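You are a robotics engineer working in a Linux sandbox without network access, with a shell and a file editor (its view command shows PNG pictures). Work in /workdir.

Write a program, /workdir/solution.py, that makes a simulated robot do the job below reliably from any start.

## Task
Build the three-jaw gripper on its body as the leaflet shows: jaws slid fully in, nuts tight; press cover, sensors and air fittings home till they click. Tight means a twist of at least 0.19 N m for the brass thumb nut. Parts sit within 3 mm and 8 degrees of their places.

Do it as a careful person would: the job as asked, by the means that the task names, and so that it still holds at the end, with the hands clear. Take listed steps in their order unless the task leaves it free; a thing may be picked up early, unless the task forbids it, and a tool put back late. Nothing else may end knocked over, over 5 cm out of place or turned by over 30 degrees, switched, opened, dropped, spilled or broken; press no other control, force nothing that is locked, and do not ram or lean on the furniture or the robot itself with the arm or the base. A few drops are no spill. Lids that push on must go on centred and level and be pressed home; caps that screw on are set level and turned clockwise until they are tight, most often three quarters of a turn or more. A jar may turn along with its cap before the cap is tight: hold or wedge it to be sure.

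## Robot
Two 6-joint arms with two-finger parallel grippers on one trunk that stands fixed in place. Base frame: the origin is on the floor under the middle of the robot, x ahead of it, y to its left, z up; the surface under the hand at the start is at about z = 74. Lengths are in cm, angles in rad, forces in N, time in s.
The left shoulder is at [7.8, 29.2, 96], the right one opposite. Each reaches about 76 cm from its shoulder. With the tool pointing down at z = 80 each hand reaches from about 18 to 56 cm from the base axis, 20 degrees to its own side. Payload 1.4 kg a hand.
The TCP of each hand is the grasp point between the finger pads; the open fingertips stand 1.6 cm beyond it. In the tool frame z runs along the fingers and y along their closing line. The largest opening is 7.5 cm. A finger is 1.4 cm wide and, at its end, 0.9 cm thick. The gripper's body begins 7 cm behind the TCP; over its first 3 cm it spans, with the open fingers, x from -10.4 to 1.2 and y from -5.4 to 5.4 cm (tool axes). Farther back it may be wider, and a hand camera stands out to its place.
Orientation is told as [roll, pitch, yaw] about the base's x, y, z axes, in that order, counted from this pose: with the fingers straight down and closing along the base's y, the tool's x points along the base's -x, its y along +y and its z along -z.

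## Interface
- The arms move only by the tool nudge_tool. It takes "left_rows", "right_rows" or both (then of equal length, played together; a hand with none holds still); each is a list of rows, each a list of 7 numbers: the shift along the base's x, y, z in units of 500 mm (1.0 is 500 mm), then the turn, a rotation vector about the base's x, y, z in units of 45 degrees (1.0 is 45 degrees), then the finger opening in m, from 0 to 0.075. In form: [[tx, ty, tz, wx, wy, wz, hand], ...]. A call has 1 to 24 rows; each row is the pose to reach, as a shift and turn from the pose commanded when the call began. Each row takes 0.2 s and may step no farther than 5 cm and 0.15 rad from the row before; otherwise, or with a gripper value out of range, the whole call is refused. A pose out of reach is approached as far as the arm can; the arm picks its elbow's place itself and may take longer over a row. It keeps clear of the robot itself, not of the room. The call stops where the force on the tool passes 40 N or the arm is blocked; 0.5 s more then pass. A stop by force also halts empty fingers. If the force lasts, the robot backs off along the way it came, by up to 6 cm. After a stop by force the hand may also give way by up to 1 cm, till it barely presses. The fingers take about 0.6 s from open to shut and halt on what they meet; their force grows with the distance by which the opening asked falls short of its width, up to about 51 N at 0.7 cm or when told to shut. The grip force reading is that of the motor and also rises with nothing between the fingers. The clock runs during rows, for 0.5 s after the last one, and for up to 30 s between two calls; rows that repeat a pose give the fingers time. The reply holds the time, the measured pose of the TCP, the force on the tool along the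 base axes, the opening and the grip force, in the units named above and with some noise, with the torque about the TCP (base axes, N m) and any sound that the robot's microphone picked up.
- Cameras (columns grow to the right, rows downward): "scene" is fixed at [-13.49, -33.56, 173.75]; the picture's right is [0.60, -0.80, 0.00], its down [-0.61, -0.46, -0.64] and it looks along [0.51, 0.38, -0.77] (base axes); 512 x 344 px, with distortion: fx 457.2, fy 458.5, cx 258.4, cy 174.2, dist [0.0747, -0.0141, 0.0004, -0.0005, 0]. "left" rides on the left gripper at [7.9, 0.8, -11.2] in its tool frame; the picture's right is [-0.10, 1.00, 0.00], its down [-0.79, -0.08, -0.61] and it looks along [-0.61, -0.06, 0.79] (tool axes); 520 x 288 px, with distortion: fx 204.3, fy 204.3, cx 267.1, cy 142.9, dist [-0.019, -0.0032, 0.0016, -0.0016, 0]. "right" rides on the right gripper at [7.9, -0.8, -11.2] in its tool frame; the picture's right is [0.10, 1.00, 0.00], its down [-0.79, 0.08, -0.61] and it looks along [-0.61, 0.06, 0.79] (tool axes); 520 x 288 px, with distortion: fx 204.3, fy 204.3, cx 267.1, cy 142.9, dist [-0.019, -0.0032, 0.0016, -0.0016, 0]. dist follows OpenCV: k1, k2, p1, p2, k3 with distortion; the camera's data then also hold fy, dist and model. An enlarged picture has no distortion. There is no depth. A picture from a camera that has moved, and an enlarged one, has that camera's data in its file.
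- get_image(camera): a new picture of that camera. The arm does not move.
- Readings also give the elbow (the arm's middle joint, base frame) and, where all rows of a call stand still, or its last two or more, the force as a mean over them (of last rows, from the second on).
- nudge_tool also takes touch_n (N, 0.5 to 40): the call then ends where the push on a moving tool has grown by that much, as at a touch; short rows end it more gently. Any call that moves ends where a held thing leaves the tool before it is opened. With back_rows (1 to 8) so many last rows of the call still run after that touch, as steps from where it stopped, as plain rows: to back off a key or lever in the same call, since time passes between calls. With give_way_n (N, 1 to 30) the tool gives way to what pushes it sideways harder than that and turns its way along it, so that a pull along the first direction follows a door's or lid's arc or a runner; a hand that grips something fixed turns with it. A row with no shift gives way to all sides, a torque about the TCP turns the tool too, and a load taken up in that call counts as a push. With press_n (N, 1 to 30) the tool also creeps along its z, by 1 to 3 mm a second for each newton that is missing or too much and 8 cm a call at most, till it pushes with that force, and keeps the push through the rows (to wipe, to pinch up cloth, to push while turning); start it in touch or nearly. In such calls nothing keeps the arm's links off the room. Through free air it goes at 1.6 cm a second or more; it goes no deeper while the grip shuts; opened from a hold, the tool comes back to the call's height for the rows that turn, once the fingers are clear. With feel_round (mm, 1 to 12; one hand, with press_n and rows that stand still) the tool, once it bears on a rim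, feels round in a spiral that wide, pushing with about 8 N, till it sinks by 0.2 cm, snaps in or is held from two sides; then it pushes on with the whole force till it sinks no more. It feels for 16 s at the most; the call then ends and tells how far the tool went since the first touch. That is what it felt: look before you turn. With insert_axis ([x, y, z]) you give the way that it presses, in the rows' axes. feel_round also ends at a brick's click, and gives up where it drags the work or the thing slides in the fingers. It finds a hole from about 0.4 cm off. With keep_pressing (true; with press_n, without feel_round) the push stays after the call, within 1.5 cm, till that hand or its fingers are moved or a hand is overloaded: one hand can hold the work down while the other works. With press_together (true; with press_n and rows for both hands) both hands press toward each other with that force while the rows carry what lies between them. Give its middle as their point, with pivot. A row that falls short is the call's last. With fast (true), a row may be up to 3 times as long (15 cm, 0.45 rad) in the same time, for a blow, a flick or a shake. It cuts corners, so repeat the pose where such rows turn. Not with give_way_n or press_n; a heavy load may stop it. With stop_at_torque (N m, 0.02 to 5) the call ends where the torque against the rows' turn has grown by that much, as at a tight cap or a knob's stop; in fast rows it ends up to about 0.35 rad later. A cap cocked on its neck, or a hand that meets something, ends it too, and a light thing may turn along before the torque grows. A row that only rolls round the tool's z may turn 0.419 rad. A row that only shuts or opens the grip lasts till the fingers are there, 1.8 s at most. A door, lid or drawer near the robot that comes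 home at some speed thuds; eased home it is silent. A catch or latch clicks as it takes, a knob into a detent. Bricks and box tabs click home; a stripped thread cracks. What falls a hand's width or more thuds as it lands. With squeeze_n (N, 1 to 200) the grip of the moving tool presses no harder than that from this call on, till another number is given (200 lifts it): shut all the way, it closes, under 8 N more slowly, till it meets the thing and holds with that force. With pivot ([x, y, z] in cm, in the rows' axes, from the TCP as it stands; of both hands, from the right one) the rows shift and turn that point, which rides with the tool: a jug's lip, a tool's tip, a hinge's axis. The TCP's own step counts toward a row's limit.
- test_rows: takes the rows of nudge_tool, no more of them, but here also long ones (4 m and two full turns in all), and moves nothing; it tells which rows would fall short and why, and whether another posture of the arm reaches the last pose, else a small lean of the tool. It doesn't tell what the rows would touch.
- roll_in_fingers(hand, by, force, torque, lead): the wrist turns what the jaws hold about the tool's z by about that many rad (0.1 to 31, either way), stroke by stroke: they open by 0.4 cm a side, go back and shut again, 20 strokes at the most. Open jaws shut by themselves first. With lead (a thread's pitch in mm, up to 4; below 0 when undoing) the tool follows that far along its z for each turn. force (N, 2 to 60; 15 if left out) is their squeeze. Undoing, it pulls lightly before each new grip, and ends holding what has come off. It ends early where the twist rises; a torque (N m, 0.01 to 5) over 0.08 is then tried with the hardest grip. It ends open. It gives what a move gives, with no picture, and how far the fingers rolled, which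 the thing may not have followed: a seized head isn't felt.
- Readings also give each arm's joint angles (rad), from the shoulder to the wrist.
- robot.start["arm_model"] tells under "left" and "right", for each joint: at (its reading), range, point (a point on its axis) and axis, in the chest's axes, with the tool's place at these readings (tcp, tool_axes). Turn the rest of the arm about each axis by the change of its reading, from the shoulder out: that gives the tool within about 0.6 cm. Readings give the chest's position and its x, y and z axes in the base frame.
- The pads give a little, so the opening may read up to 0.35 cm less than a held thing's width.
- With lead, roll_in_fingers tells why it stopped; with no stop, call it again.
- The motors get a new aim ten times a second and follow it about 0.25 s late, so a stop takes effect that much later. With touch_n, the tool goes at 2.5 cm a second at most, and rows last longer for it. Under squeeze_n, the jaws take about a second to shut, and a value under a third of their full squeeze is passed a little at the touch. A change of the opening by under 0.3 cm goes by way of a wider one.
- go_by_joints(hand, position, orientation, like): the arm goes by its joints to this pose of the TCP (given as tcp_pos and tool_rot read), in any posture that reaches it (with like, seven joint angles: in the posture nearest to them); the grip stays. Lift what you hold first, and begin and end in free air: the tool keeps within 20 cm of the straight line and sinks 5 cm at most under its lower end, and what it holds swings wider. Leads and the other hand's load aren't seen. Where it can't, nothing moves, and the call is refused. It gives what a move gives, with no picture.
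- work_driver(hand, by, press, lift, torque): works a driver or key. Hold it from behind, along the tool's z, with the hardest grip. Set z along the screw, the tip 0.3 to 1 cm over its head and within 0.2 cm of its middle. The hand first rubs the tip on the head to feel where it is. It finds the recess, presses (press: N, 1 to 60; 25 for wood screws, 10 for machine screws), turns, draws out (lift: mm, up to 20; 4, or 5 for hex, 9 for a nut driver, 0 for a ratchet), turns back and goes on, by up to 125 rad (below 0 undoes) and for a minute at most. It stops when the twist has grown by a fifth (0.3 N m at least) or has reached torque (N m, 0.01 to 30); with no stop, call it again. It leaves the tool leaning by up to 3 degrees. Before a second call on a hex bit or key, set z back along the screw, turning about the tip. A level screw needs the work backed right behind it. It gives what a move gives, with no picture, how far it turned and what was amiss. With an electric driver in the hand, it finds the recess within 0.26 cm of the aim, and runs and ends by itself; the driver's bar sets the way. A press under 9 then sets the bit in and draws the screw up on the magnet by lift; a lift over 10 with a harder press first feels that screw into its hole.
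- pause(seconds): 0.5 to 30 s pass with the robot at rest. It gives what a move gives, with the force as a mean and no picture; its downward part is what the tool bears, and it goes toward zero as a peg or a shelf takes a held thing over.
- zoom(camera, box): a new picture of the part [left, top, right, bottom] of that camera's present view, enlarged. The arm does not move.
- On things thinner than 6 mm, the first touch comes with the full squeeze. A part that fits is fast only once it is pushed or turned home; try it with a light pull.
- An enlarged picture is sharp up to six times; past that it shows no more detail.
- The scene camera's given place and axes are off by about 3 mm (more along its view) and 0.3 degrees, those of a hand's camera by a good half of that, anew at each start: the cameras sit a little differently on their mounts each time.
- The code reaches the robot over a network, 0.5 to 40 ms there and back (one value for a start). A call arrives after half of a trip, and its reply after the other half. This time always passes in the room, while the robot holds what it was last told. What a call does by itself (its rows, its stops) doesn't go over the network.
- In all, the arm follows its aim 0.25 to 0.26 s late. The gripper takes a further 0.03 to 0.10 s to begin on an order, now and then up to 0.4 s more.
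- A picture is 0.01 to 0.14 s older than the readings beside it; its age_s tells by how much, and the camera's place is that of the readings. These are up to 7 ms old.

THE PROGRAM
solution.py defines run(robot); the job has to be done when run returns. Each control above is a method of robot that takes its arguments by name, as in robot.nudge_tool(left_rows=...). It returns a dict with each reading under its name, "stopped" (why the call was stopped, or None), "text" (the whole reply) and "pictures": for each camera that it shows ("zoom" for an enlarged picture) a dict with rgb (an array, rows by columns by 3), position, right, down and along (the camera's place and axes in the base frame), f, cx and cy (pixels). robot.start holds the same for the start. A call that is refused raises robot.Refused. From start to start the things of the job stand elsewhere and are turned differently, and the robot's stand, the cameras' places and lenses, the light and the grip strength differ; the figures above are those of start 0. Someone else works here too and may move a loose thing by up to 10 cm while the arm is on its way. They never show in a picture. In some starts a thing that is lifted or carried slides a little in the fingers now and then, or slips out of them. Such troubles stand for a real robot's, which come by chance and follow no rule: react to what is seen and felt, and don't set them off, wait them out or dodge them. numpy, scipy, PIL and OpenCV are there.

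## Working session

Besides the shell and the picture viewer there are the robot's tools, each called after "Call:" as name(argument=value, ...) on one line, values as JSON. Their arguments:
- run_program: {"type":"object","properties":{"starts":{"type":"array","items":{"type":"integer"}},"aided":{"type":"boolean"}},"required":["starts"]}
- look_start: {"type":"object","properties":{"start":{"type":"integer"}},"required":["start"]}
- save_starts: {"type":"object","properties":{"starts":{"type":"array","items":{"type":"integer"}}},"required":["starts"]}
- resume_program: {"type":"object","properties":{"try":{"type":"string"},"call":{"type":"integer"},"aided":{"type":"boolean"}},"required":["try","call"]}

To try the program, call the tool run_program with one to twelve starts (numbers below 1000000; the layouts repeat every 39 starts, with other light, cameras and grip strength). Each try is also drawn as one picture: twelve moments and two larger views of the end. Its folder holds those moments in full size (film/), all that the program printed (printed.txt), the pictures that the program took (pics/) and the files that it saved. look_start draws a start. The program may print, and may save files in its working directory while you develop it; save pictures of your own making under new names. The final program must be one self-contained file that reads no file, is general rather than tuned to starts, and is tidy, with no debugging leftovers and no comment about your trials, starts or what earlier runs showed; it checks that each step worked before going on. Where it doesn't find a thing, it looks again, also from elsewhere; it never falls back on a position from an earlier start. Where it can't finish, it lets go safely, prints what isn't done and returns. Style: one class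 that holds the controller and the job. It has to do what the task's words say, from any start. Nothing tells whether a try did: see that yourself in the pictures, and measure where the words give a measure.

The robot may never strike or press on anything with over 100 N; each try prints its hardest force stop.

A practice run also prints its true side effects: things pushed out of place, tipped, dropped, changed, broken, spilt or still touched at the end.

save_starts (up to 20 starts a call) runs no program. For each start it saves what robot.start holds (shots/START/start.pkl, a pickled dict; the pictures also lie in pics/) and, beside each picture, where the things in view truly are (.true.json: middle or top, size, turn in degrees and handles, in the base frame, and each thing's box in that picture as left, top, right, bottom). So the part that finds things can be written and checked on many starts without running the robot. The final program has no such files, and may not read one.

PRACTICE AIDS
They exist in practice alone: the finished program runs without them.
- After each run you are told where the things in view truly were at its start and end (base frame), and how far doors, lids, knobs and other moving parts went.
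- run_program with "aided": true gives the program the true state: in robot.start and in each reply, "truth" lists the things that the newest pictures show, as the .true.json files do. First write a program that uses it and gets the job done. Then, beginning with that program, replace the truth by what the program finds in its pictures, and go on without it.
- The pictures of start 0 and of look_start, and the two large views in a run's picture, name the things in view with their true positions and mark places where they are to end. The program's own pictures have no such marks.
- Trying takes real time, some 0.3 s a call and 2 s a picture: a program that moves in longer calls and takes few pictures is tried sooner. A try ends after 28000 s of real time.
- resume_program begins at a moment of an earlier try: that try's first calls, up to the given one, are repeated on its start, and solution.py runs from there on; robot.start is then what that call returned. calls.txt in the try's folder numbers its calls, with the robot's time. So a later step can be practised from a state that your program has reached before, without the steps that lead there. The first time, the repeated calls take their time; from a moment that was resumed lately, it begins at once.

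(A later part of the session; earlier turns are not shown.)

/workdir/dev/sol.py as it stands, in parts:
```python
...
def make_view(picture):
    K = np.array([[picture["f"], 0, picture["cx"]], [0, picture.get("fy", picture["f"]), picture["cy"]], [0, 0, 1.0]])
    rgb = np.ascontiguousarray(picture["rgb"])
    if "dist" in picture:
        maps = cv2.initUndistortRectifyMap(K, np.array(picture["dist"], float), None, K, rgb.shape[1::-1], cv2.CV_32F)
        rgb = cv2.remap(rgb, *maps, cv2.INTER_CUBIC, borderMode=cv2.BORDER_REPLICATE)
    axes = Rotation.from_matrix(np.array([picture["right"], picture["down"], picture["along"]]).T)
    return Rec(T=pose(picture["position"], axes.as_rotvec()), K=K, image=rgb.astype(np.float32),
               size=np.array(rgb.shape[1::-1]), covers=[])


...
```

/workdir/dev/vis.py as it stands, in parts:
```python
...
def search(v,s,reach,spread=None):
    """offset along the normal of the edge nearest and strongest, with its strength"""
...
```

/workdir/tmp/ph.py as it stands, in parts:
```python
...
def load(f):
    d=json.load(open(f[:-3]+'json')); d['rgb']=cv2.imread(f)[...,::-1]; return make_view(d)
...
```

Call:
run_program(starts=[205,209,221,195,199,202,212,216,218,225,229,232])

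```text
start 205: the program ran to its end; ended at 2007 s after 1453 calls; force stops 0; side effects: none; picture: runs/048_start205/film.png
truly, at the start (base frame, cm): red buffer ring middle [34.7, 22.3, 74.6], turned -161.0 degrees; steel piston middle [43.0, 11.3, 75.7], turned 155.0 degrees; dark steel jaw middle [35.4, 11.8, 76.9], turned 72.0 degrees; blue stepped block middle [47.4, 25.8, 75.1], turned -26.0 degrees; green grip sleeve middle [36.8, -23.6, 75.1], turned 7.0 degrees; dark steel jaw middle [49.7, 11.0, 76.9], turned -75.0 degrees; blue stepped block middle [55.8, 9.8, 75.1], turned 159.0 degrees; green grip sleeve middle [35.3, -6.8, 75.1], turned 29.0 degrees; dark steel jaw middle [72.0, 38.1, 76.9], turned -9.0 degrees; blue stepped block middle [65.1, 0.7, 75.1], turned 123.0 degrees; green grip sleeve middle [33.9, -43.0, 75.1], turned 65.0 degrees; black round cover middle [66.9, 19.4, 74.7], turned -167.0 degrees; brass thumb nut middle [69.1, -35.4, 74.7], turned 15.0 degrees; brass thumb nut middle [42.6, -38.7, 74.7], turned 123.0 degrees; brass thumb nut middle [51.4, -18.0, 74.7], turned 78.0 degrees; orange sensor middle [45.9, -29.5, 76.7], turned 133.0 degrees
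truly, at the end (base frame, cm): dark steel jaw middle [52.3, -2.1, 81.1], turned 119.0 degrees; blue stepped block middle [58.4, -5.1, 80.8], turned 0.0 degrees; green grip sleeve middle [52.0, -1.6, 82.2], turned 153.0 degrees; blue stepped block middle [51.8, -1.1, 80.8], turned 118.0 degrees; green grip sleeve middle [52.0, -8.4, 82.2], turned -37.0 degrees; dark steel jaw middle [57.2, -5.0, 81.1], turned -1.0 degrees; blue stepped block middle [51.8, -8.8, 80.8], turned -120.0 degrees; green grip sleeve middle [57.9, -5.0, 82.2], turned 35.0 degrees; black round cover middle [53.9, -5.0, 80.4], turned 158.0 degrees; brass thumb nut middle [57.9, -5.0, 84.0], turned 42.0 degrees; brass thumb nut middle [52.0, -8.4, 84.0], turned -145.0 degrees; brass thumb nut middle [52.0, -1.5, 84.0], turned 52.0 degrees; orange sensor middle [46.0, -8.9, 78.6], turned -57.0 degrees; orange sensor middle [46.0, -1.1, 78.6], turned -148.0 degrees; blue air fitting middle [46.0, -6.3, 77.9], turned 94.0 degrees; blue air fitting middle [46.0, -3.7, 77.9], turned -37.0 degrees
Trouble: the block cannot be gripped as planned.
The gripper is built.

start 209: the program ran to its end; ended at 2151 s after 1560 calls; force stops 0; side effects: none; picture: runs/048_start209/film.png
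truly, at the start (base frame, cm): red buffer ring middle [41.6, 10.6, 74.6], turned -136.0 degrees; steel piston middle [65.8, 3.3, 75.7], turned 47.0 degrees; dark steel jaw middle [38.4, 18.0, 76.9], turned -43.0 degrees; blue stepped block middle [59.6, 32.0, 75.1], turned 131.0 degrees; green grip sleeve middle [32.7, -17.4, 75.1], turned -73.0 degrees; dark steel jaw middle [42.7, 47.7, 76.9], turned 122.0 degrees; blue stepped block middle [49.0, 39.5, 75.1], turned -115.0 degrees; green grip sleeve middle [49.9, -13.8, 75.1], turned 18.0 degrees; dark steel jaw middle [64.5, 11.2, 76.9], turned 49.0 degrees; blue stepped block middle [53.2, 12.1, 75.1], turned -11.0 degrees; green grip sleeve middle [33.8, 9.9, 75.1], turned -62.0 degrees; black round cover middle [64.9, -15.9, 74.7], turned -66.0 degrees; brass thumb nut middle [35.2, -22.9, 74.7], turned -86.0 degrees; brass thumb nut middle [77.9, -18.7, 74.7], turned -38.0 degrees; brass thumb nut middle [62.0, -32.7, 74.7], turned -107.0 degrees; orange sensor middle [55.0, -40.1, 76.7], turned -155.0 degrees
truly, at the end (base frame, cm): dark steel jaw middle [47.3, -2.9, 81.1], turned -121.0 degrees; blue stepped block middle [46.8, 3.8, 80.8], turned 120.0 degrees; green grip sleeve middle [53.0, 0.0, 82.2], turned -42.0 degrees; dark steel jaw middle [47.4, 2.8, 81.1], turned 119.0 degrees; blue stepped block middle [46.7, -3.9, 80.8], turned -121.0 degrees; green grip sleeve middle [47.0, 3.4, 82.2], turned 105.0 degrees; dark steel jaw middle [52.3, 0.0, 81.1], turned -1.0 degrees; blue stepped block middle [53.5, 0.0, 80.8], turned 0.0 degrees; green grip sleeve middle [47.0, -3.4, 82.2], turned -66.0 degrees; black round cover middle [49.0, -0.1, 80.4], turned -8.0 degrees; brass thumb nut middle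 [47.0, -3.4, 84.0], turned -105.0 degrees; brass thumb nut middle [53.0, 0.0, 84.0], turned -27.0 degrees; brass thumb nut middle [47.0, 3.4, 84.0], turned -82.0 degrees; orange sensor middle [41.0, 3.9, 78.6], turned -52.0 degrees; orange sensor middle [41.0, -3.9, 78.6], turned -160.0 degrees; blue air fitting middle [41.0, -1.3, 77.9], turned -179.0 degrees
Trouble: the fingers did not close on the piston.
Trouble: the left arm was stopped: stopped (left hand): the held thing left the tool; the commanded pose is now the measured one.
The gripper is built.

start 221: the program ran to its end; ended at 2453 s after 1792 calls; force stops 1, the hardest at 40 N; side effects: none; picture: runs/048_start221/film.png
truly, at the start (base frame, cm): red buffer ring middle [54.0, 12.5, 74.6], turned -142.0 degrees; steel piston middle [45.6, 8.4, 75.7], turned -61.0 degrees; dark steel jaw middle [52.3, 4.3, 76.9], turned -14.0 degrees; blue stepped block middle [67.9, 4.4, 75.1], turned -40.0 degrees; green grip sleeve middle [41.6, -34.0, 75.1], turned 175.0 degrees; dark steel jaw middle [43.1, 16.9, 76.9], turned -120.0 degrees; blue stepped block middle [55.0, 33.7, 75.1], turned -133.0 degrees; green grip sleeve middle [50.5, -44.4, 75.1], turned -86.0 degrees; dark steel jaw middle [68.2, -4.0, 76.9], turned 157.0 degrees; blue stepped block middle [37.4, 19.3, 75.1], turned 126.0 degrees; green grip sleeve middle [44.6, -41.6, 75.1], turned 66.0 degrees; black round cover middle [37.3, -8.5, 74.7], turned -102.0 degrees; brass thumb nut middle [44.7, -30.0, 74.7], turned -172.0 degrees; brass thumb nut middle [66.2, -21.3, 74.7], turned 104.0 degrees; brass thumb nut middle [71.3, -25.5, 74.7], turned -175.0 degrees; orange sensor middle [37.9, -35.8, 76.7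], turned -116.0 degrees
truly, at the end (base frame, cm): dark steel jaw middle [52.4, -12.8, 81.1], turned -121.0 degrees; blue stepped block middle [51.8, -13.8, 80.8], turned -120.0 degrees; green grip sleeve middle [57.9, -10.0, 82.2], turned -97.0 degrees; dark steel jaw middle [52.3, -7.1, 81.1], turned 119.0 degrees; blue stepped block middle [58.4, -10.0, 80.8], turned 1.0 degrees; green grip sleeve middle [52.0, -6.6, 82.2], turned -19.0 degrees; dark steel jaw middle [57.2, -10.0, 81.1], turned -1.0 degrees; blue stepped block middle [51.8, -6.1, 80.8], turned 119.0 degrees; green grip sleeve middle [52.0, -13.4, 82.2], turned -165.0 degrees; black round cover middle [53.9, -10.0, 80.4], turned -102.0 degrees; brass thumb nut middle [52.0, -13.4, 84.0], turned -100.0 degrees; brass thumb nut middle [52.0, -6.5, 84.0], turned 123.0 degrees; brass thumb nut middle [57.9, -10.0, 84.0], turned -153.0 degrees; orange sensor middle [46.0, -13.9, 78.6], turned -95.0 degrees; orange sensor middle [46.0, -6.1, 78.6], turned -127.0 degrees; blue air fitting middle [46.0, -11.3, 77.9], turned -92.0 degrees
Trouble: the jaw does not enter its slot.
Trouble: the block has been moved.
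Trouble: the fingers did not close on the block.
Trouble: the fingers did not close on the block.
Trouble: the left arm was stopped: stopped in row 2 (left hand): the force on the tool passed its limit at 40 N (the readings are from after the stop); the commanded pose is now the measured one.
Trouble: the fingers did not close on the block.
Trouble: the fingers did not close on the block.
Trouble: the block is not in its place.
Trouble: the block is held so that it cannot be put in.
Trouble: the block is held so that it cannot be put in.
The gripper is built.

start 195: the program ran to its end; ended at 2226 s after 1579 calls; force stops 0; side effects: none; picture: runs/048_start195/film.png
truly, at the start (base frame, cm): red buffer ring middle [58.5, 28.4, 74.6], turned -101.0 degrees; steel piston middle [35.3, 23.2, 75.7], turned 26.0 degrees; dark steel jaw middle [33.5, 4.8, 76.9], turned 9.0 degrees; blue stepped block middle [41.1, 31.8, 75.1], turned -107.0 degrees; green grip sleeve middle [32.7, -6.3, 75.1], turned -115.0 degrees; dark steel jaw middle [33.7, 32.7, 76.9], turned -55.0 degrees; blue stepped block middle [49.9, 41.9, 75.1], turned -15.0 degrees; green grip sleeve middle [35.8, -27.7, 75.1], turned 23.0 degrees; dark steel jaw middle [29.9, 44.5, 76.9], turned -159.0 degrees; blue stepped block middle [59.4, 46.5, 75.1], turned -83.0 degrees; green grip sleeve middle [41.3, -15.2, 75.1], turned -4.0 degrees; black round cover middle [52.6, 17.4, 74.7], turned 134.0 degrees; brass thumb nut middle [42.0, -10.6, 74.7], turned -97.0 degrees; brass thumb nut middle [61.5, -11.6, 74.7], turned -50.0 degrees; brass thumb nut middle [59.9, 3.9, 74.7], turned 31.0 degrees; orange sensor middle [28.1, -4.7, 76.7], turned -118.0 degrees
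truly, at the end (base frame, cm): blue stepped block middle [46.8, 8.9, 80.8], turned 120.0 degrees; green grip sleeve middle [47.0, 8.4, 82.2], turned -137.0 degrees; dark steel jaw middle [52.2, 5.0, 81.1], turned -1.0 degrees; blue stepped block middle [53.4, 5.0, 80.8], turned 0.0 degrees; green grip sleeve middle [52.9, 4.9, 82.2], turned 131.0 degrees; dark steel jaw middle [47.3, 2.1, 81.1], turned -120.0 degrees; blue stepped block middle [46.8, 1.2, 80.8], turned -119.0 degrees; green grip sleeve middle [47.0, 1.6, 82.2], turned -36.0 degrees; black round cover middle [49.0, 5.0, 80.4], turned 145.0 degrees; brass thumb nut middle [47.0, 1.6, 84.0], turned -128.0 degrees; brass thumb nut middle [52.9, 5.0, 84.0], turned -56.0 degrees; brass thumb nut middle [47.0, 8.4, 84.0], turned 21.0 degrees; orange sensor middle [41.0, 8.9, 78.6], turned -105.0 degrees; orange sensor middle [41.0, 1.1, 78.6], turned 124.0 degrees; blue air fitting middle [41.0, 3.7, 77.9], turned 7.0 degrees; blue air fitting middle [41.0, 6.3, 77.9], turned -150.0 degrees
Trouble: the block does not go in.
Trouble: the block does not go in.
Trouble: the block does not go in.
The gripper is built.

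start 199: the program ran to its end; ended at 1746 s after 1234 calls; force stops 0; side effects: none; picture: runs/048_start199/film.png
truly, at the start (base frame, cm): red buffer ring middle [28.6, 53.9, 74.6], turned 124.0 degrees; steel piston middle [40.1, 26.4, 75.7], turned -149.0 degrees; dark steel jaw middle [45.2, 44.0, 76.9], turned 40.0 degrees; blue stepped block middle [45.3, 54.4, 75.1], turned -16.0 degrees; green grip sleeve middle [29.2, -6.5, 75.1], turned -177.0 degrees; dark steel jaw middle [37.1, 32.9, 76.9], turned -148.0 degrees; blue stepped block middle [47.3, 25.2, 75.1], turned 81.0 degrees; green grip sleeve middle [21.4, 9.3, 75.1], turned 29.0 degrees; dark steel jaw middle [34.9, 46.4, 76.9], turned -144.0 degrees; blue stepped block middle [56.1, 42.2, 75.1], turned -165.0 degrees; green grip sleeve middle [20.2, -2.2, 75.1], turned 128.0 degrees; black round cover middle [54.0, 31.6, 74.7], turned 65.0 degrees; brass thumb nut middle [36.3, -4.5, 74.7], turned 128.0 degrees; brass thumb nut middle [31.0, -23.7, 74.7], turned 60.0 degrees; brass thumb nut middle [48.9, -5.0, 74.7], turned 63.0 degrees; orange sensor middle [22.8, 24.3, 76.7], turned -3.0 degrees
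truly, at the end (base frame, cm): dark steel jaw middle [37.4, 7.2, 81.1], turned -121.0 degrees; blue stepped block middle [36.8, 6.2, 80.8], turned -122.0 degrees; green grip sleeve middle [43.0, 10.0, 82.2], turned -101.0 degrees; dark steel jaw middle [37.4, 12.8, 81.1], turned 119.0 degrees; blue stepped block middle [43.5, 10.0, 80.8], turned 0.0 degrees; green grip sleeve middle [37.1, 6.6, 82.2], turned 130.0 degrees; dark steel jaw middle [42.3, 10.0, 81.1], turned -1.0 degrees; blue stepped block middle [36.8, 13.8, 80.8], turned 120.0 degrees; green grip sleeve middle [37.1, 13.3, 82.2], turned 2.0 degrees; black round cover middle [39.0, 10.0, 80.4], turned 111.0 degrees; brass thumb nut middle [37.0, 6.6, 84.0], turned -24.0 degrees; brass thumb nut middle [37.1, 13.4, 84.0], turned 99.0 degrees; orange sensor middle [31.0, 13.9, 78.6], turned -17.0 degrees; orange sensor middle [31.0, 6.1, 78.6], turned 49.0 degrees; blue air fitting middle [31.0, 8.7, 77.9], turned -169.0 degrees; blue air fitting middle [31.0, 11.3, 77.9], turned -109.0 degrees
The gripper is built.

start 202: the program ran to its end; ended at 1842 s after 1317 calls; force stops 0; side effects: none; picture: runs/048_start202/film.png
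truly, at the start (base frame, cm): red buffer ring middle [23.0, 51.6, 74.6], turned -132.0 degrees; steel piston middle [20.3, 39.1, 75.7], turned 28.0 degrees; dark steel jaw middle [37.1, 25.7, 76.9], turned 31.0 degrees; blue stepped block middle [26.4, 41.8, 75.1], turned -79.0 degrees; green grip sleeve middle [26.7, 13.4, 75.1], turned 143.0 degrees; dark steel jaw middle [19.9, 17.8, 76.9], turned -46.0 degrees; blue stepped block middle [32.7, 36.9, 75.1], turned -103.0 degrees; green grip sleeve middle [27.2, -10.8, 75.1], turned 24.0 degrees; dark steel jaw middle [53.7, 40.8, 76.9], turned 10.0 degrees; blue stepped block middle [38.9, 48.8, 75.1], turned 154.0 degrees; green grip sleeve middle [39.5, -25.4, 75.1], turned -50.0 degrees; black round cover middle [28.4, 22.4, 74.7], turned 144.0 degrees; brass thumb nut middle [51.4, -27.3, 74.7], turned 133.0 degrees; brass thumb nut middle [35.7, -16.3, 74.7], turned -117.0 degrees; brass thumb nut middle [49.5, 3.6, 74.7], turned -91.0 degrees; orange sensor middle [47.0, 4.4, 74.7], turned 22.0 degrees
truly, at the end (base frame, cm): dark steel jaw middle [37.3, 7.1, 81.1], turned -121.0 degrees; blue stepped block middle [43.4, 10.0, 80.8], turned 1.0 degrees; green grip sleeve middle [42.9, 10.0, 82.2], turned -79.0 degrees; blue stepped block middle [36.8, 6.1, 80.8], turned -120.0 degrees; green grip sleeve middle [37.0, 13.4, 82.2], turned 26.0 degrees; dark steel jaw middle [37.4, 12.8, 81.1], turned 119.0 degrees; blue stepped block middle [36.8, 13.8, 80.8], turned 120.0 degrees; green grip sleeve middle [37.0, 6.6, 82.2], turned -81.0 degrees; black round cover middle [39.0, 10.0, 80.4], turned 70.0 degrees; brass thumb nut middle [37.1, 13.4, 84.0], turned 145.0 degrees; brass thumb nut middle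 [37.0, 6.5, 84.0], turned -37.0 degrees; brass thumb nut middle [43.0, 10.0, 84.0], turned -156.0 degrees; orange sensor middle [31.0, 13.9, 78.6], turned -136.0 degrees; orange sensor middle [31.0, 6.1, 78.6], turned 96.0 degrees; blue air fitting middle [31.0, 11.3, 77.9], turned -136.0 degrees; blue air fitting middle [31.0, 8.7, 77.9], turned -77.0 degrees
Trouble: the jaw is not recognised in the fingers.
The gripper is built.

start 212: the program ran to its end; ended at 1693 s after 1179 calls; force stops 0; side effects: none; picture: runs/048_start212/film.png
truly, at the start (base frame, cm): red buffer ring middle [33.9, 41.3, 74.6], turned -39.0 degrees; steel piston middle [42.1, 15.7, 75.7], turned 19.0 degrees; dark steel jaw middle [30.5, 19.8, 76.9], turned -47.0 degrees; blue stepped block middle [49.2, 22.3, 75.1], turned -84.0 degrees; green grip sleeve middle [28.2, -39.4, 75.1], turned -112.0 degrees; dark steel jaw middle [19.9, 20.6, 76.9], turned -44.0 degrees; blue stepped block middle [40.1, 42.2, 75.1], turned 104.0 degrees; green grip sleeve middle [34.3, -32.8, 75.1], turned 45.0 degrees; dark steel jaw middle [23.3, -2.1, 76.9], turned 109.0 degrees; blue stepped block middle [35.9, 32.7, 75.1], turned 40.0 degrees; green grip sleeve middle [23.9, -15.3, 75.1], turned -174.0 degrees; black round cover middle [42.7, 28.5, 74.7], turned 163.0 degrees; brass thumb nut middle [28.6, -29.8, 74.7], turned 125.0 degrees; brass thumb nut middle [32.0, -23.8, 74.7], turned -86.0 degrees; brass thumb nut middle [51.9, -7.0, 74.7], turned 125.0 degrees; orange sensor middle [33.8, -10.7, 76.7], turned -134.0 degrees
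truly, at the end (base frame, cm): blue stepped block middle [43.4, 0.0, 80.8], turned 1.0 degrees; green grip sleeve middle [42.9, 0.0, 82.2], turned 4.0 degrees; dark steel jaw middle [42.2, 0.0, 81.1], turned -1.0 degrees; blue stepped block middle [36.8, 3.8, 80.8], turned 120.0 degrees; green grip sleeve middle [37.0, -3.4, 82.2], turned -159.0 degrees; dark steel jaw middle [37.3, -2.9, 81.1], turned -121.0 degrees; blue stepped block middle [36.7, -3.8, 80.8], turned -122.0 degrees; black round cover middle [39.0, 0.0, 80.4], turned 104.0 degrees; brass thumb nut middle [42.9, 0.0, 84.0], turned 33.0 degrees; brass thumb nut middle [37.0, 3.4, 84.0], turned 177.0 degrees; brass thumb nut middle [37.0, -3.4, 84.0], turned 93.0 degrees; orange sensor middle [31.0, 3.9, 78.6], turned -13.0 degrees; orange sensor middle [31.0, -3.9, 78.6], turned -1.0 degrees; blue air fitting middle [31.0, 1.3, 77.9], turned 158.0 degrees; blue air fitting middle [31.0, -1.3, 77.9], turned 19.0 degrees
The gripper is built.

start 216: the program ran to its end; ended at 1790 s after 1253 calls; force stops 0; side effects: none; picture: runs/048_start216/film.png
truly, at the start (base frame, cm): red buffer ring middle [21.6, -12.3, 74.6], turned 12.0 degrees; steel piston middle [39.9, 6.7, 75.7], turned -7.0 degrees; dark steel jaw middle [43.1, 17.1, 76.9], turned -97.0 degrees; blue stepped block middle [36.5, 12.5, 75.1], turned 91.0 degrees; green grip sleeve middle [47.3, 0.7, 75.1], turned -28.0 degrees; dark steel jaw middle [50.2, 8.4, 76.9], turned 148.0 degrees; blue stepped block middle [23.0, 3.7, 75.1], turned -51.0 degrees; green grip sleeve middle [21.8, -4.5, 75.1], turned 45.0 degrees; dark steel jaw middle [33.3, -0.6, 76.9], turned -115.0 degrees; blue stepped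 block middle [28.4, 8.1, 75.1], turned -117.0 degrees; green grip sleeve middle [31.4, -27.5, 75.1], turned 101.0 degrees; black round cover middle [48.7, -8.1, 74.7], turned -15.0 degrees; brass thumb nut middle [56.3, -33.9, 74.7], turned -152.0 degrees; brass thumb nut middle [23.4, -19.5, 74.7], turned -143.0 degrees; brass thumb nut middle [33.8, -19.1, 74.7], turned -115.0 degrees; orange sensor middle [50.1, -51.5, 76.7], turned -38.0 degrees
truly, at the end (base frame, cm): blue stepped block middle [36.8, -6.1, 80.8], turned 120.0 degrees; green grip sleeve middle [37.0, -6.6, 82.2], turned 64.0 degrees; dark steel jaw middle [42.2, -10.0, 81.1], turned -1.0 degrees; blue stepped block middle [43.4, -10.0, 80.8], turned -2.0 degrees; green grip sleeve middle [42.9, -10.0, 82.2], turned 163.0 degrees; dark steel jaw middle [37.3, -7.1, 81.1], turned 120.0 degrees; blue stepped block middle [36.8, -13.8, 80.8], turned -121.0 degrees; black round cover middle [39.0, -10.0, 80.4], turned -11.0 degrees; brass thumb nut middle [37.0, -6.5, 84.0], turned -168.0 degrees; brass thumb nut middle [42.9, -10.0, 84.0], turned -121.0 degrees; brass thumb nut middle [37.0, -13.4, 84.0], turned -20.0 degrees; orange sensor middle [31.0, -6.1, 78.6], turned 75.0 degrees; orange sensor middle [31.0, -13.9, 78.6], turned -74.0 degrees; blue air fitting middle [31.0, -8.7, 77.9], turned 39.0 degrees; blue air fitting middle [31.0, -11.3, 77.9], turned 8.0 degrees
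The gripper is built.

start 218: the program ran to its end; ended at 1869 s after 1313 calls; force stops 0; side effects: none; picture: runs/048_start218/film.png
truly, at the start (base frame, cm): red buffer ring middle [35.4, 41.2, 74.6], turned -112.0 degrees; steel piston middle [37.2, 22.9, 75.7], turned -134.0 degrees; dark steel jaw middle [46.4, 43.1, 76.9], turned -131.0 degrees; blue stepped block middle [29.7, 3.3, 75.1], turned -33.0 degrees; green grip sleeve middle [31.4, -4.1, 75.1], turned -107.0 degrees; dark steel jaw middle [25.7, 35.9, 76.9], turned -136.0 degrees; blue stepped block middle [47.0, 24.0, 75.1], turned -58.0 degrees; green grip sleeve middle [37.0, -19.3, 75.1], turned 17.0 degrees; dark steel jaw middle [49.2, 36.3, 76.9], turned -43.0 degrees; blue stepped block middle [31.3, 29.8, 75.1], turned 101.0 degrees; green grip sleeve middle [42.0, -28.7, 75.1], turned 146.0 degrees; black round cover middle [57.6, -5.3, 74.7], turned 166.0 degrees; brass thumb nut middle [58.9, 16.1, 74.7], turned 124.0 degrees; brass thumb nut middle [36.1, -31.4, 74.7], turned -63.0 degrees; brass thumb nut middle [66.0, -18.7, 74.7], turned -154.0 degrees; orange sensor middle [44.2, 16.3, 76.7], turned 134.0 degrees
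truly, at the end (base frame, cm): dark steel jaw middle [42.4, 7.8, 81.1], turned 119.0 degrees; blue stepped block middle [41.8, 1.2, 80.8], turned -121.0 degrees; green grip sleeve middle [42.0, 8.4, 82.2], turned -128.0 degrees; dark steel jaw middle [47.2, 5.0, 81.1], turned -1.0 degrees; blue stepped block middle [48.4, 5.0, 80.8], turned 1.0 degrees; green grip sleeve middle [47.9, 5.0, 82.2], turned 106.0 degrees; dark steel jaw middle [42.3, 2.1, 81.1], turned -121.0 degrees; blue stepped block middle [41.8, 8.8, 80.8], turned 119.0 degrees; green grip sleeve middle [42.0, 1.6, 82.2], turned -68.0 degrees; black round cover middle [43.9, 5.0, 80.4], turned -170.0 degrees; brass thumb nut middle [42.0, 8.4, 84.0], turned 116.0 degrees; brass thumb nut middle [42.0, 1.5, 84.0], turned -121.0 degrees; brass thumb nut middle [47.9, 5.0, 84.0], turned -140.0 degrees; orange sensor middle [36.0, 1.1, 78.6], turned 81.0 degrees; orange sensor middle [36.0, 8.9, 78.6], turned 77.0 degrees; blue air fitting middle [36.0, 6.3, 77.9], turned 107.0 degrees
Trouble: the fingers did not close on the piston.
Trouble: the block has been moved.
Trouble: the block has been moved.
The gripper is built.

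start 225: the program ran to its end; ended at 1842 s after 1320 calls; force stops 0; side effects: none; picture: runs/048_start225/film.png
truly, at the start (base frame, cm): red buffer ring middle [29.0, -25.7, 74.6], turned 19.0 degrees; steel piston middle [52.6, -6.2, 75.7], turned 124.0 degrees; dark steel jaw middle [37.8, 4.2, 76.9], turned 28.0 degrees; blue stepped block middle [40.1, 23.6, 75.1], turned -29.0 degrees; green grip sleeve middle [50.3, -47.9, 75.1], turned -143.0 degrees; dark steel jaw middle [37.1, 17.6, 76.9], turned 51.0 degrees; blue stepped block middle [29.5, 24.5, 75.1], turned 0.0 degrees; green grip sleeve middle [19.0, -40.1, 75.1], turned -106.0 degrees; dark steel jaw middle [31.3, 7.5, 76.9], turned -74.0 degrees; blue stepped block middle [24.2, 16.5, 75.1], turned 155.0 degrees; green grip sleeve middle [20.2, -51.8, 75.1], turned -25.0 degrees; black round cover middle [45.5, 3.4, 74.7], turned -64.0 degrees; brass thumb nut middle [57.1, -36.5, 74.7], turned 33.0 degrees; brass thumb nut middle [34.9, -24.2, 74.7], turned -125.0 degrees; brass thumb nut middle [55.2, -14.8, 74.7], turned -157.0 degrees; orange sensor middle [41.0, -21.3, 76.7], turned -47.0 degrees
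truly, at the end (base frame, cm): dark steel jaw middle [37.3, -7.2, 81.1], turned 120.0 degrees; blue stepped block middle [36.7, -13.8, 80.8], turned -121.0 degrees; green grip sleeve middle [42.9, -10.0, 82.2], turned -115.0 degrees; blue stepped block middle [36.7, -6.2, 80.8], turned 120.0 degrees; green grip sleeve middle [37.0, -6.6, 82.2], turned 42.0 degrees; dark steel jaw middle [37.4, -12.8, 81.1], turned -121.0 degrees; blue stepped block middle [43.4, -10.0, 80.8], turned -1.0 degrees; green grip sleeve middle [37.0, -13.4, 82.2], turned 179.0 degrees; black round cover middle [39.0, -10.0, 80.4], turned -90.0 degrees; brass thumb nut middle [37.0, -6.6, 84.0], turned -3.0 degrees; brass thumb nut middle [37.0, -13.4, 84.0], turned -33.0 degrees; brass thumb nut middle [43.0, -10.0, 84.0], turned -150.0 degrees; orange sensor middle [31.0, -6.1, 78.6], turned 109.0 degrees; orange sensor middle [31.0, -13.9, 78.6], turned -81.0 degrees
Trouble: the jaw is held so that it cannot be put in.
The gripper is built.

start 229: the program ran to its end; ended at 1682 s after 1226 calls; force stops 0; side effects: none; picture: runs/048_start229/film.png
truly, at the start (base frame, cm): red buffer ring middle [29.9, -17.0, 74.6], turned 11.0 degrees; steel piston middle [47.6, 21.8, 75.7], turned -114.0 degrees; dark steel jaw middle [28.7, 37.2, 76.9], turned 140.0 degrees; blue stepped block middle [28.1, 31.2, 75.1], turned -125.0 degrees; green grip sleeve middle [62.9, -12.2, 75.1], turned -31.0 degrees; dark steel jaw middle [43.2, 10.0, 76.9], turned -178.0 degrees; blue stepped block middle [29.1, 6.3, 75.1], turned 49.0 degrees; green grip sleeve middle [29.5, -11.5, 75.1], turned -88.0 degrees; dark steel jaw middle [42.7, 28.3, 76.9], turned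 31.0 degrees; blue stepped block middle [39.5, 4.6, 75.1], turned -116.0 degrees; green grip sleeve middle [46.1, -22.4, 75.1], turned 177.0 degrees; black round cover middle [55.7, 1.2, 74.7], turned 125.0 degrees; brass thumb nut middle [23.8, -36.5, 74.7], turned -110.0 degrees; brass thumb nut middle [40.3, -26.2, 74.7], turned -19.0 degrees; brass thumb nut middle [62.0, -19.8, 74.7], turned 43.0 degrees; orange sensor middle [49.2, -3.0, 77.5], turned 91.0 degrees
truly, at the end (base frame, cm): blue stepped block middle [41.8, -6.1, 80.8], turned 119.0 degrees; green grip sleeve middle [47.9, -10.0, 82.2], turned -62.0 degrees; dark steel jaw middle [42.4, -7.2, 81.1], turned 119.0 degrees; blue stepped block middle [48.4, -10.1, 80.8], turned -1.0 degrees; green grip sleeve middle [42.1, -6.6, 82.2], turned -132.0 degrees; dark steel jaw middle [42.3, -12.9, 81.1], turned -121.0 degrees; blue stepped block middle [41.7, -13.9, 80.8], turned -121.0 degrees; green grip sleeve middle [42.0, -13.4, 82.2], turned -96.0 degrees; black round cover middle [44.0, -10.1, 80.4], turned 149.0 degrees; brass thumb nut middle [42.1, -6.6, 84.0], turned 87.0 degrees; brass thumb nut middle [42.0, -13.5, 84.0], turned 83.0 degrees; brass thumb nut middle [47.9, -10.0, 84.0], turned 42.0 degrees; orange sensor middle [36.0, -6.1, 78.6], turned 178.0 degrees
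The gripper is built.

start 232: the program ran to its end; ended at 2219 s after 1576 calls; force stops 2, the hardest at 40 N; side effects: none; picture: runs/048_start232/film.png
truly, at the start (base frame, cm): red buffer ring middle [57.3, 21.1, 74.6], turned 42.0 degrees; steel piston middle [43.3, 26.5, 75.7], turned 2.0 degrees; dark steel jaw middle [59.7, 28.3, 76.9], turned -118.0 degrees; blue stepped block middle [32.5, 44.2, 75.1], turned 173.0 degrees; green grip sleeve middle [27.8, -16.5, 75.1], turned 45.0 degrees; dark steel jaw middle [26.6, 8.1, 76.9], turned 29.0 degrees; blue stepped block middle [41.2, 34.0, 75.1], turned -158.0 degrees; green grip sleeve middle [31.2, -3.2, 75.1], turned -117.0 degrees; dark steel jaw middle [36.4, 24.5, 76.9], turned 46.0 degrees; blue stepped block middle [40.6, 39.5, 75.1], turned -36.0 degrees; green grip sleeve middle [32.6, 1.3, 75.1], turned -110.0 degrees; black round cover middle [59.1, 36.3, 74.7], turned -84.0 degrees; brass thumb nut middle [40.8, -5.6, 74.7], turned 59.0 degrees; brass thumb nut middle [43.1, -17.3, 74.7], turned 15.0 degrees; brass thumb nut middle [57.8, -13.9, 74.7], turned -22.0 degrees; orange sensor middle [37.6, -25.2, 76.7], turned 144.0 degrees
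truly, at the end (base frame, cm): dark steel jaw middle [42.3, 7.1, 81.1], turned -121.0 degrees; blue stepped block middle [41.8, 13.9, 80.8], turned 120.0 degrees; green grip sleeve middle [47.8, 10.0, 82.2], turned 97.0 degrees; dark steel jaw middle [47.2, 10.0, 81.1], turned -1.0 degrees; blue stepped block middle [41.7, 6.1, 80.8], turned -121.0 degrees; green grip sleeve middle [42.0, 13.4, 82.2], turned -70.0 degrees; dark steel jaw middle [42.4, 12.8, 81.1], turned 119.0 degrees; blue stepped block middle [48.3, 10.0, 80.8], turned 0.0 degrees; green grip sleeve middle [42.0, 6.6, 82.2], turned -92.0 degrees; black round cover middle [43.9, 10.0, 80.4], turned -112.0 degrees; brass thumb nut middle [42.0, 13.4, 84.0], turned 59.0 degrees; brass thumb nut middle [42.0, 6.5, 84.0], turned -58.0 degrees; brass thumb nut middle [47.9, 10.0, 84.0], turned -50.0 degrees; orange sensor middle [36.0, 6.1, 78.6], turned 142.0 degrees; orange sensor middle [36.0, 13.9, 78.6], turned 119.0 degrees; blue air fitting middle [36.0, 8.7, 77.9], turned -60.0 degrees
Trouble: the jaw has slid in the fingers.
Trouble: the right arm was stopped: stopped in row 7 (right hand): the held thing left the tool; the commanded pose is now the measured one.
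Trouble: the left arm was stopped: stopped in row 4 (left hand): the force on the tool passed its limit at 40 N (the readings are from after the stop); the commanded pose is now the measured one.
Trouble: the left arm was stopped: stopped in row 3 (left hand): the force on the tool passed its limit at 40 N (the readings are from after the stop); the commanded pose is now the measured one.
Trouble: the jaw cannot be gripped as planned.
Trouble: the block does not go in.
Trouble: the block does not go in.
The gripper is built.
```

```bash
cd /workdir; ls runs/048_start221 runs/048_start221/film; ls runs/048_start221/pics | wc -l; ls runs/048_start221/pics | tail -4; python3 - <<'E'
import cv2,glob
for f in sorted(glob.glob('runs/048_start221/film/*'))[-3:]+['runs/048_start221/film.png']:
    im=cv2.imread(f); print(f,None if im is None else im.shape)
E
grep -v "nudge_tool$\|zoom$\|get_image$\|test_rows$\|go_by_joints$" runs/048_start221/calls.txt | head
```

```text
runs/048_start221:
calls.txt
film
film.png
pics
printed.txt
solution.py

runs/048_start221/film:
00_0s.png
01_65s.png
02_112s.png
03_225s.png
04_436s.png
05_599s.png
06_823s.png
07_1019s.png
08_1403s.png
09_1916s.png
10_2126s.png
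11_2453s.png
878
991_zoom.json
991_zoom.png
997_zoom.json
997_zoom.png
runs/048_start221/film/09_1916s.png (400, 640, 3)
runs/048_start221/film/10_2126s.png (400, 640, 3)
runs/048_start221/film/11_2453s.png (400, 640, 3)
runs/048_start221/film.png (1000, 1280, 3)
```

View /workdir/runs/048_start221/film.png

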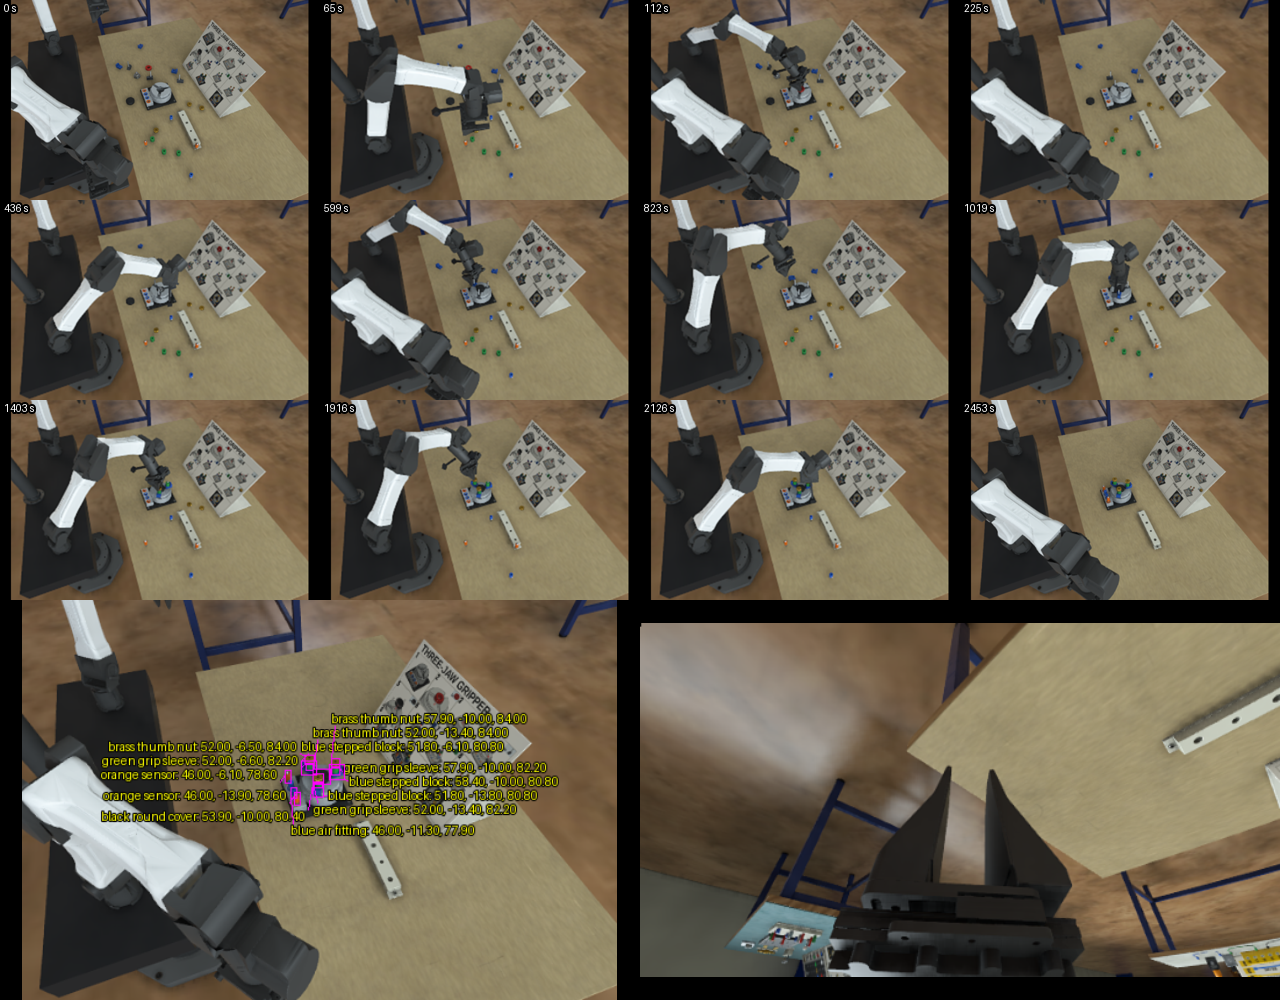

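```bash
cd /workdir; python3 - <<'E'
import cv2,glob,numpy as np,re
tiles=[]
for r in sorted(glob.glob('runs/048_start*')):
    fs=sorted(glob.glob(r+'/pics/*zoom.png'),key=lambda f:int(re.search(r'/(\d+)_',f[len(r):]).group(1)))
    im=cv2.imread(fs[-1]); im=cv2.resize(im,(480,266)); cv2.putText(im,r[-3:],(4,20),0,0.7,(0,255,255),2); tiles.append(im)
cv2.imwrite('tmp/m.png',np.vstack([np.hstack(tiles[k:k+4]) for k in (0,4,8)]))
E
```

```text
(no output)
```

View /workdir/tmp/m.png

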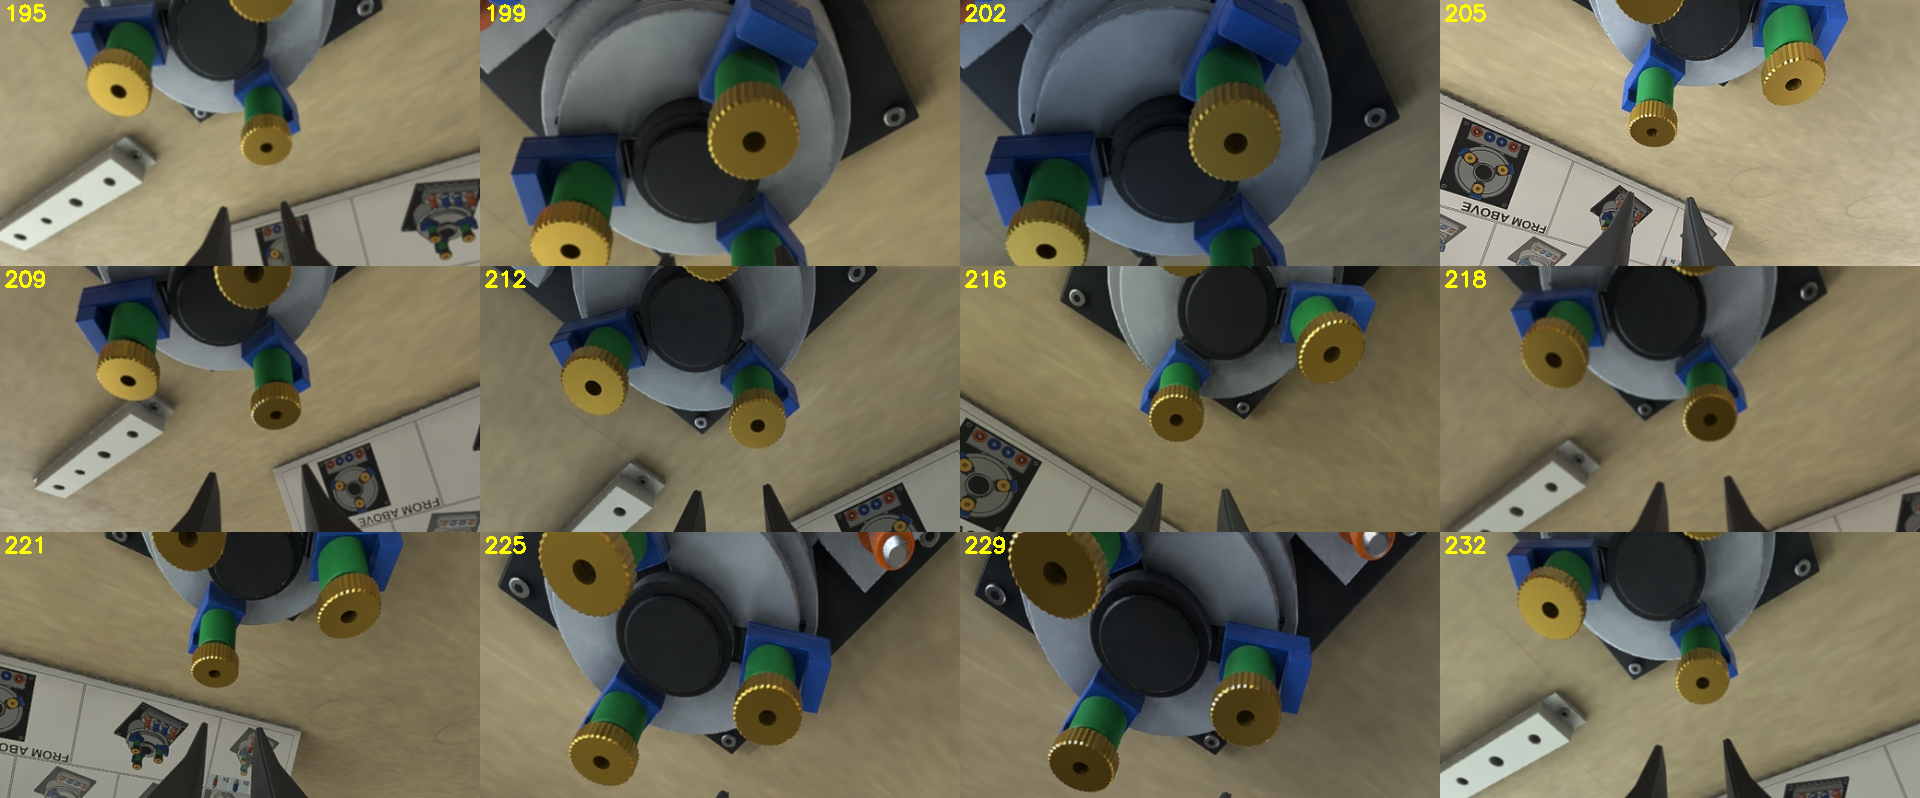

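```bash
cd /workdir; cat runs/048_start229/pics/$(ls runs/048_start229/pics | grep zoom.json | tail -1) | head -c 600; echo; python3 - <<'E'
import cv2,glob,numpy as np,re,json
body={195:(49,5),199:(39,10),202:(39,10),205:(54,-5),209:(49,0),212:(39,0),216:(39,-10),218:(44,5),221:(54,-10),225:(39,-10),229:(44,-10),232:(44,10)}
tiles=[]
for r in sorted(glob.glob('runs/048_start*')):
    n=int(r[-3:]); P=np.array([body[n][0]-8,body[n][1],78.5])
    fs=sorted(glob.glob(r+'/pics/*.json'),key=lambda f:-int(re.search(r'/(\d+)_',f[len(r):]).group(1)))
    best=None
    for f in fs[:7]:
        d=json.load(open(f)); d=d.get('camera',d) if isinstance(d.get('camera'),dict) else d
        im=cv2.imread(f[:-4]+'png'); R=np.array([d['right'],d['down'],d['along']]); ff=d.get('f',d.get('fx'))
        c=0
        for y in (-3.9,-1.3,1.3,3.9):
            l=R@(P+(0,y,0)-d['position']); u,v=ff*l[0]/l[2]+d['cx'],ff*l[1]/l[2]+d['cy']
            c+= 0<u<im.shape[1] and 0<v<im.shape[0]
        if best is None or c>best[0]: best=c,im,f
    im=cv2.resize(best[1],(480,266)); cv2.putText(im,r[-3:]+' '+best[2].split('/')[-1][:4],(4,20),0,0.7,(0,255,255),2); tiles.append(im)
cv2.imwrite('tmp/m.png',np.vstack([np.hstack(tiles[k:k+4]) for k in (0,4,8)]))
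E
```

```text
{"position": [46.69, -10.11, 99.17], "right": [-0.5869, -0.804, -0.096], "down": [-0.704, 0.4481, 0.551], "along": [-0.4, 0.3909, -0.829], "f": 1151.9, "cx": 265.6, "cy": 259.8, "age_s": 0.107}
```

View /workdir/tmp/m.png

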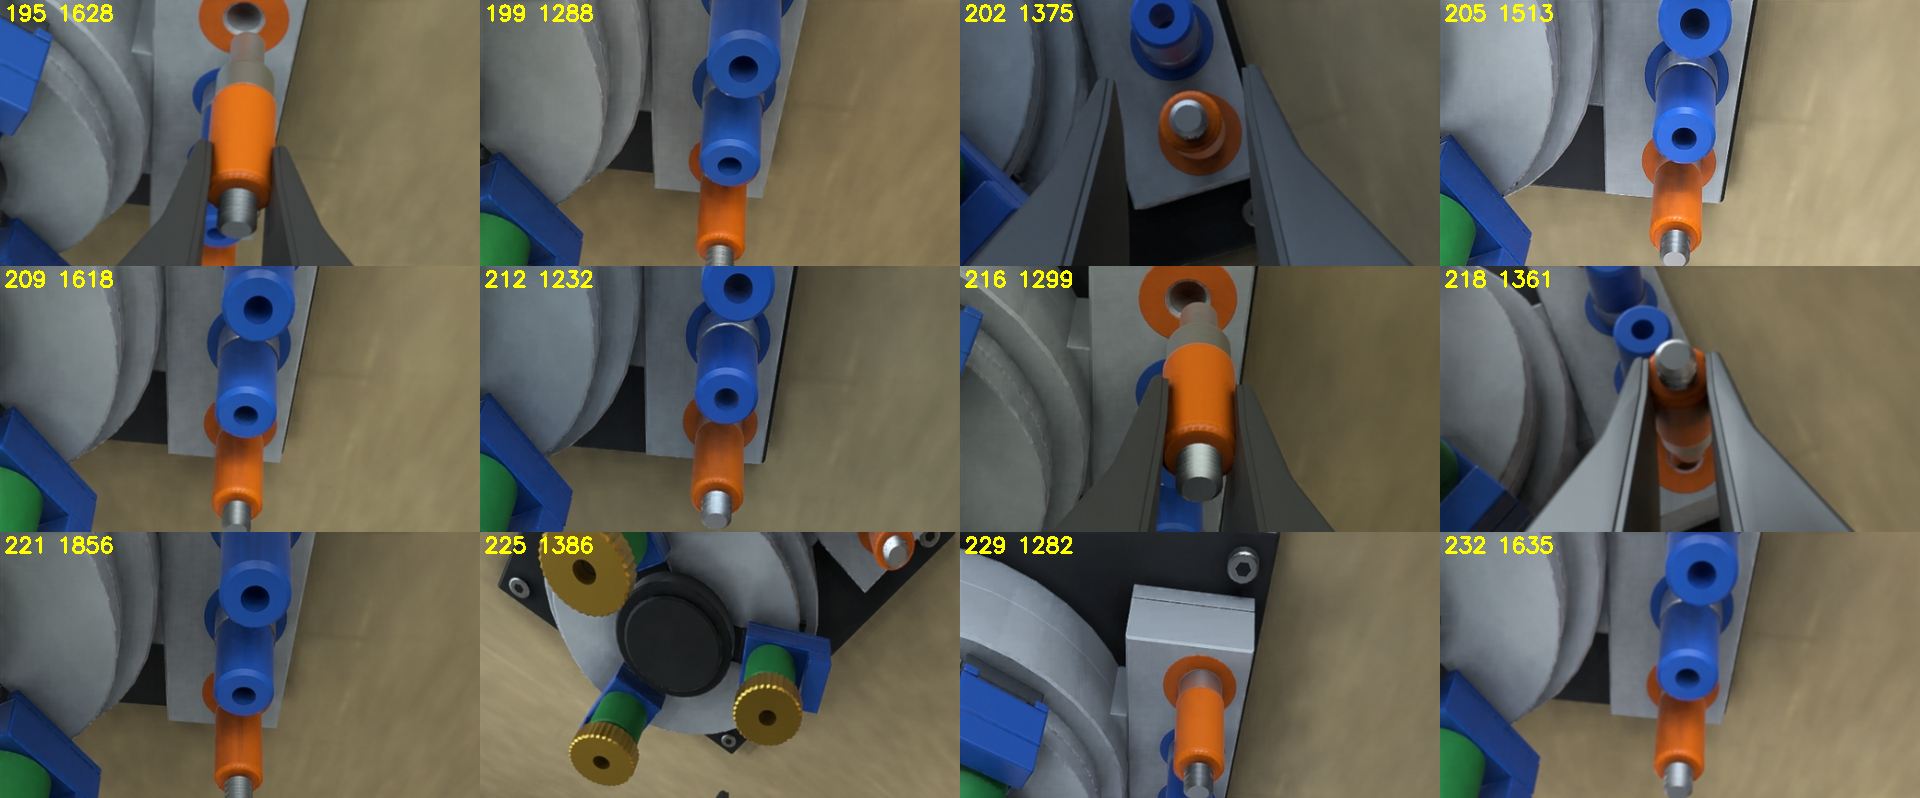

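```bash
cd /workdir; cat > tmp/sheet.py <<'E'
import cv2,glob,numpy as np,re,sys
def pics(r):
    return sorted(glob.glob(f'runs/{r}/pics/*.png'),key=lambda f:int(f.split('/')[-1].split('_')[0]))
def sheet(fs,cols,w=384):
    h=w*288//520; tiles=[]
    for f in fs:
        im=cv2.resize(cv2.imread(f),(w,h),interpolation=cv2.INTER_AREA); cv2.putText(im,f.split('/')[1][-3:]+' '+f.split('/')[-1][:-4],(4,16),0,0.5,(0,255,255),1); tiles.append(im)
    tiles+=[tiles[0]*0]*(-len(tiles)%cols)
    cv2.imwrite('tmp/m.png',np.vstack([np.hstack(tiles[k:k+cols]) for k in range(0,len(tiles),cols)]))
E
python3 - <<'E'
import sys; sys.path.insert(0,'tmp')
from sheet import *
fs=[]
for r in ('048_start225','048_start229'):
    p=pics(r); fs+=p[-36:-3:3][-10:]
sheet(fs,5)
E
head -5 runs/048_start221/calls.txt; ls runs/048_start221/pics | head -5
```

```text
1 2.2 s nudge_tool
2 2.9 s go_by_joints
3 5.0 s nudge_tool
4 5.7 s go_by_joints
5 5.7 s get_image
000_left.json
000_left.png
000_right.json
000_right.png
000_scene.json
```

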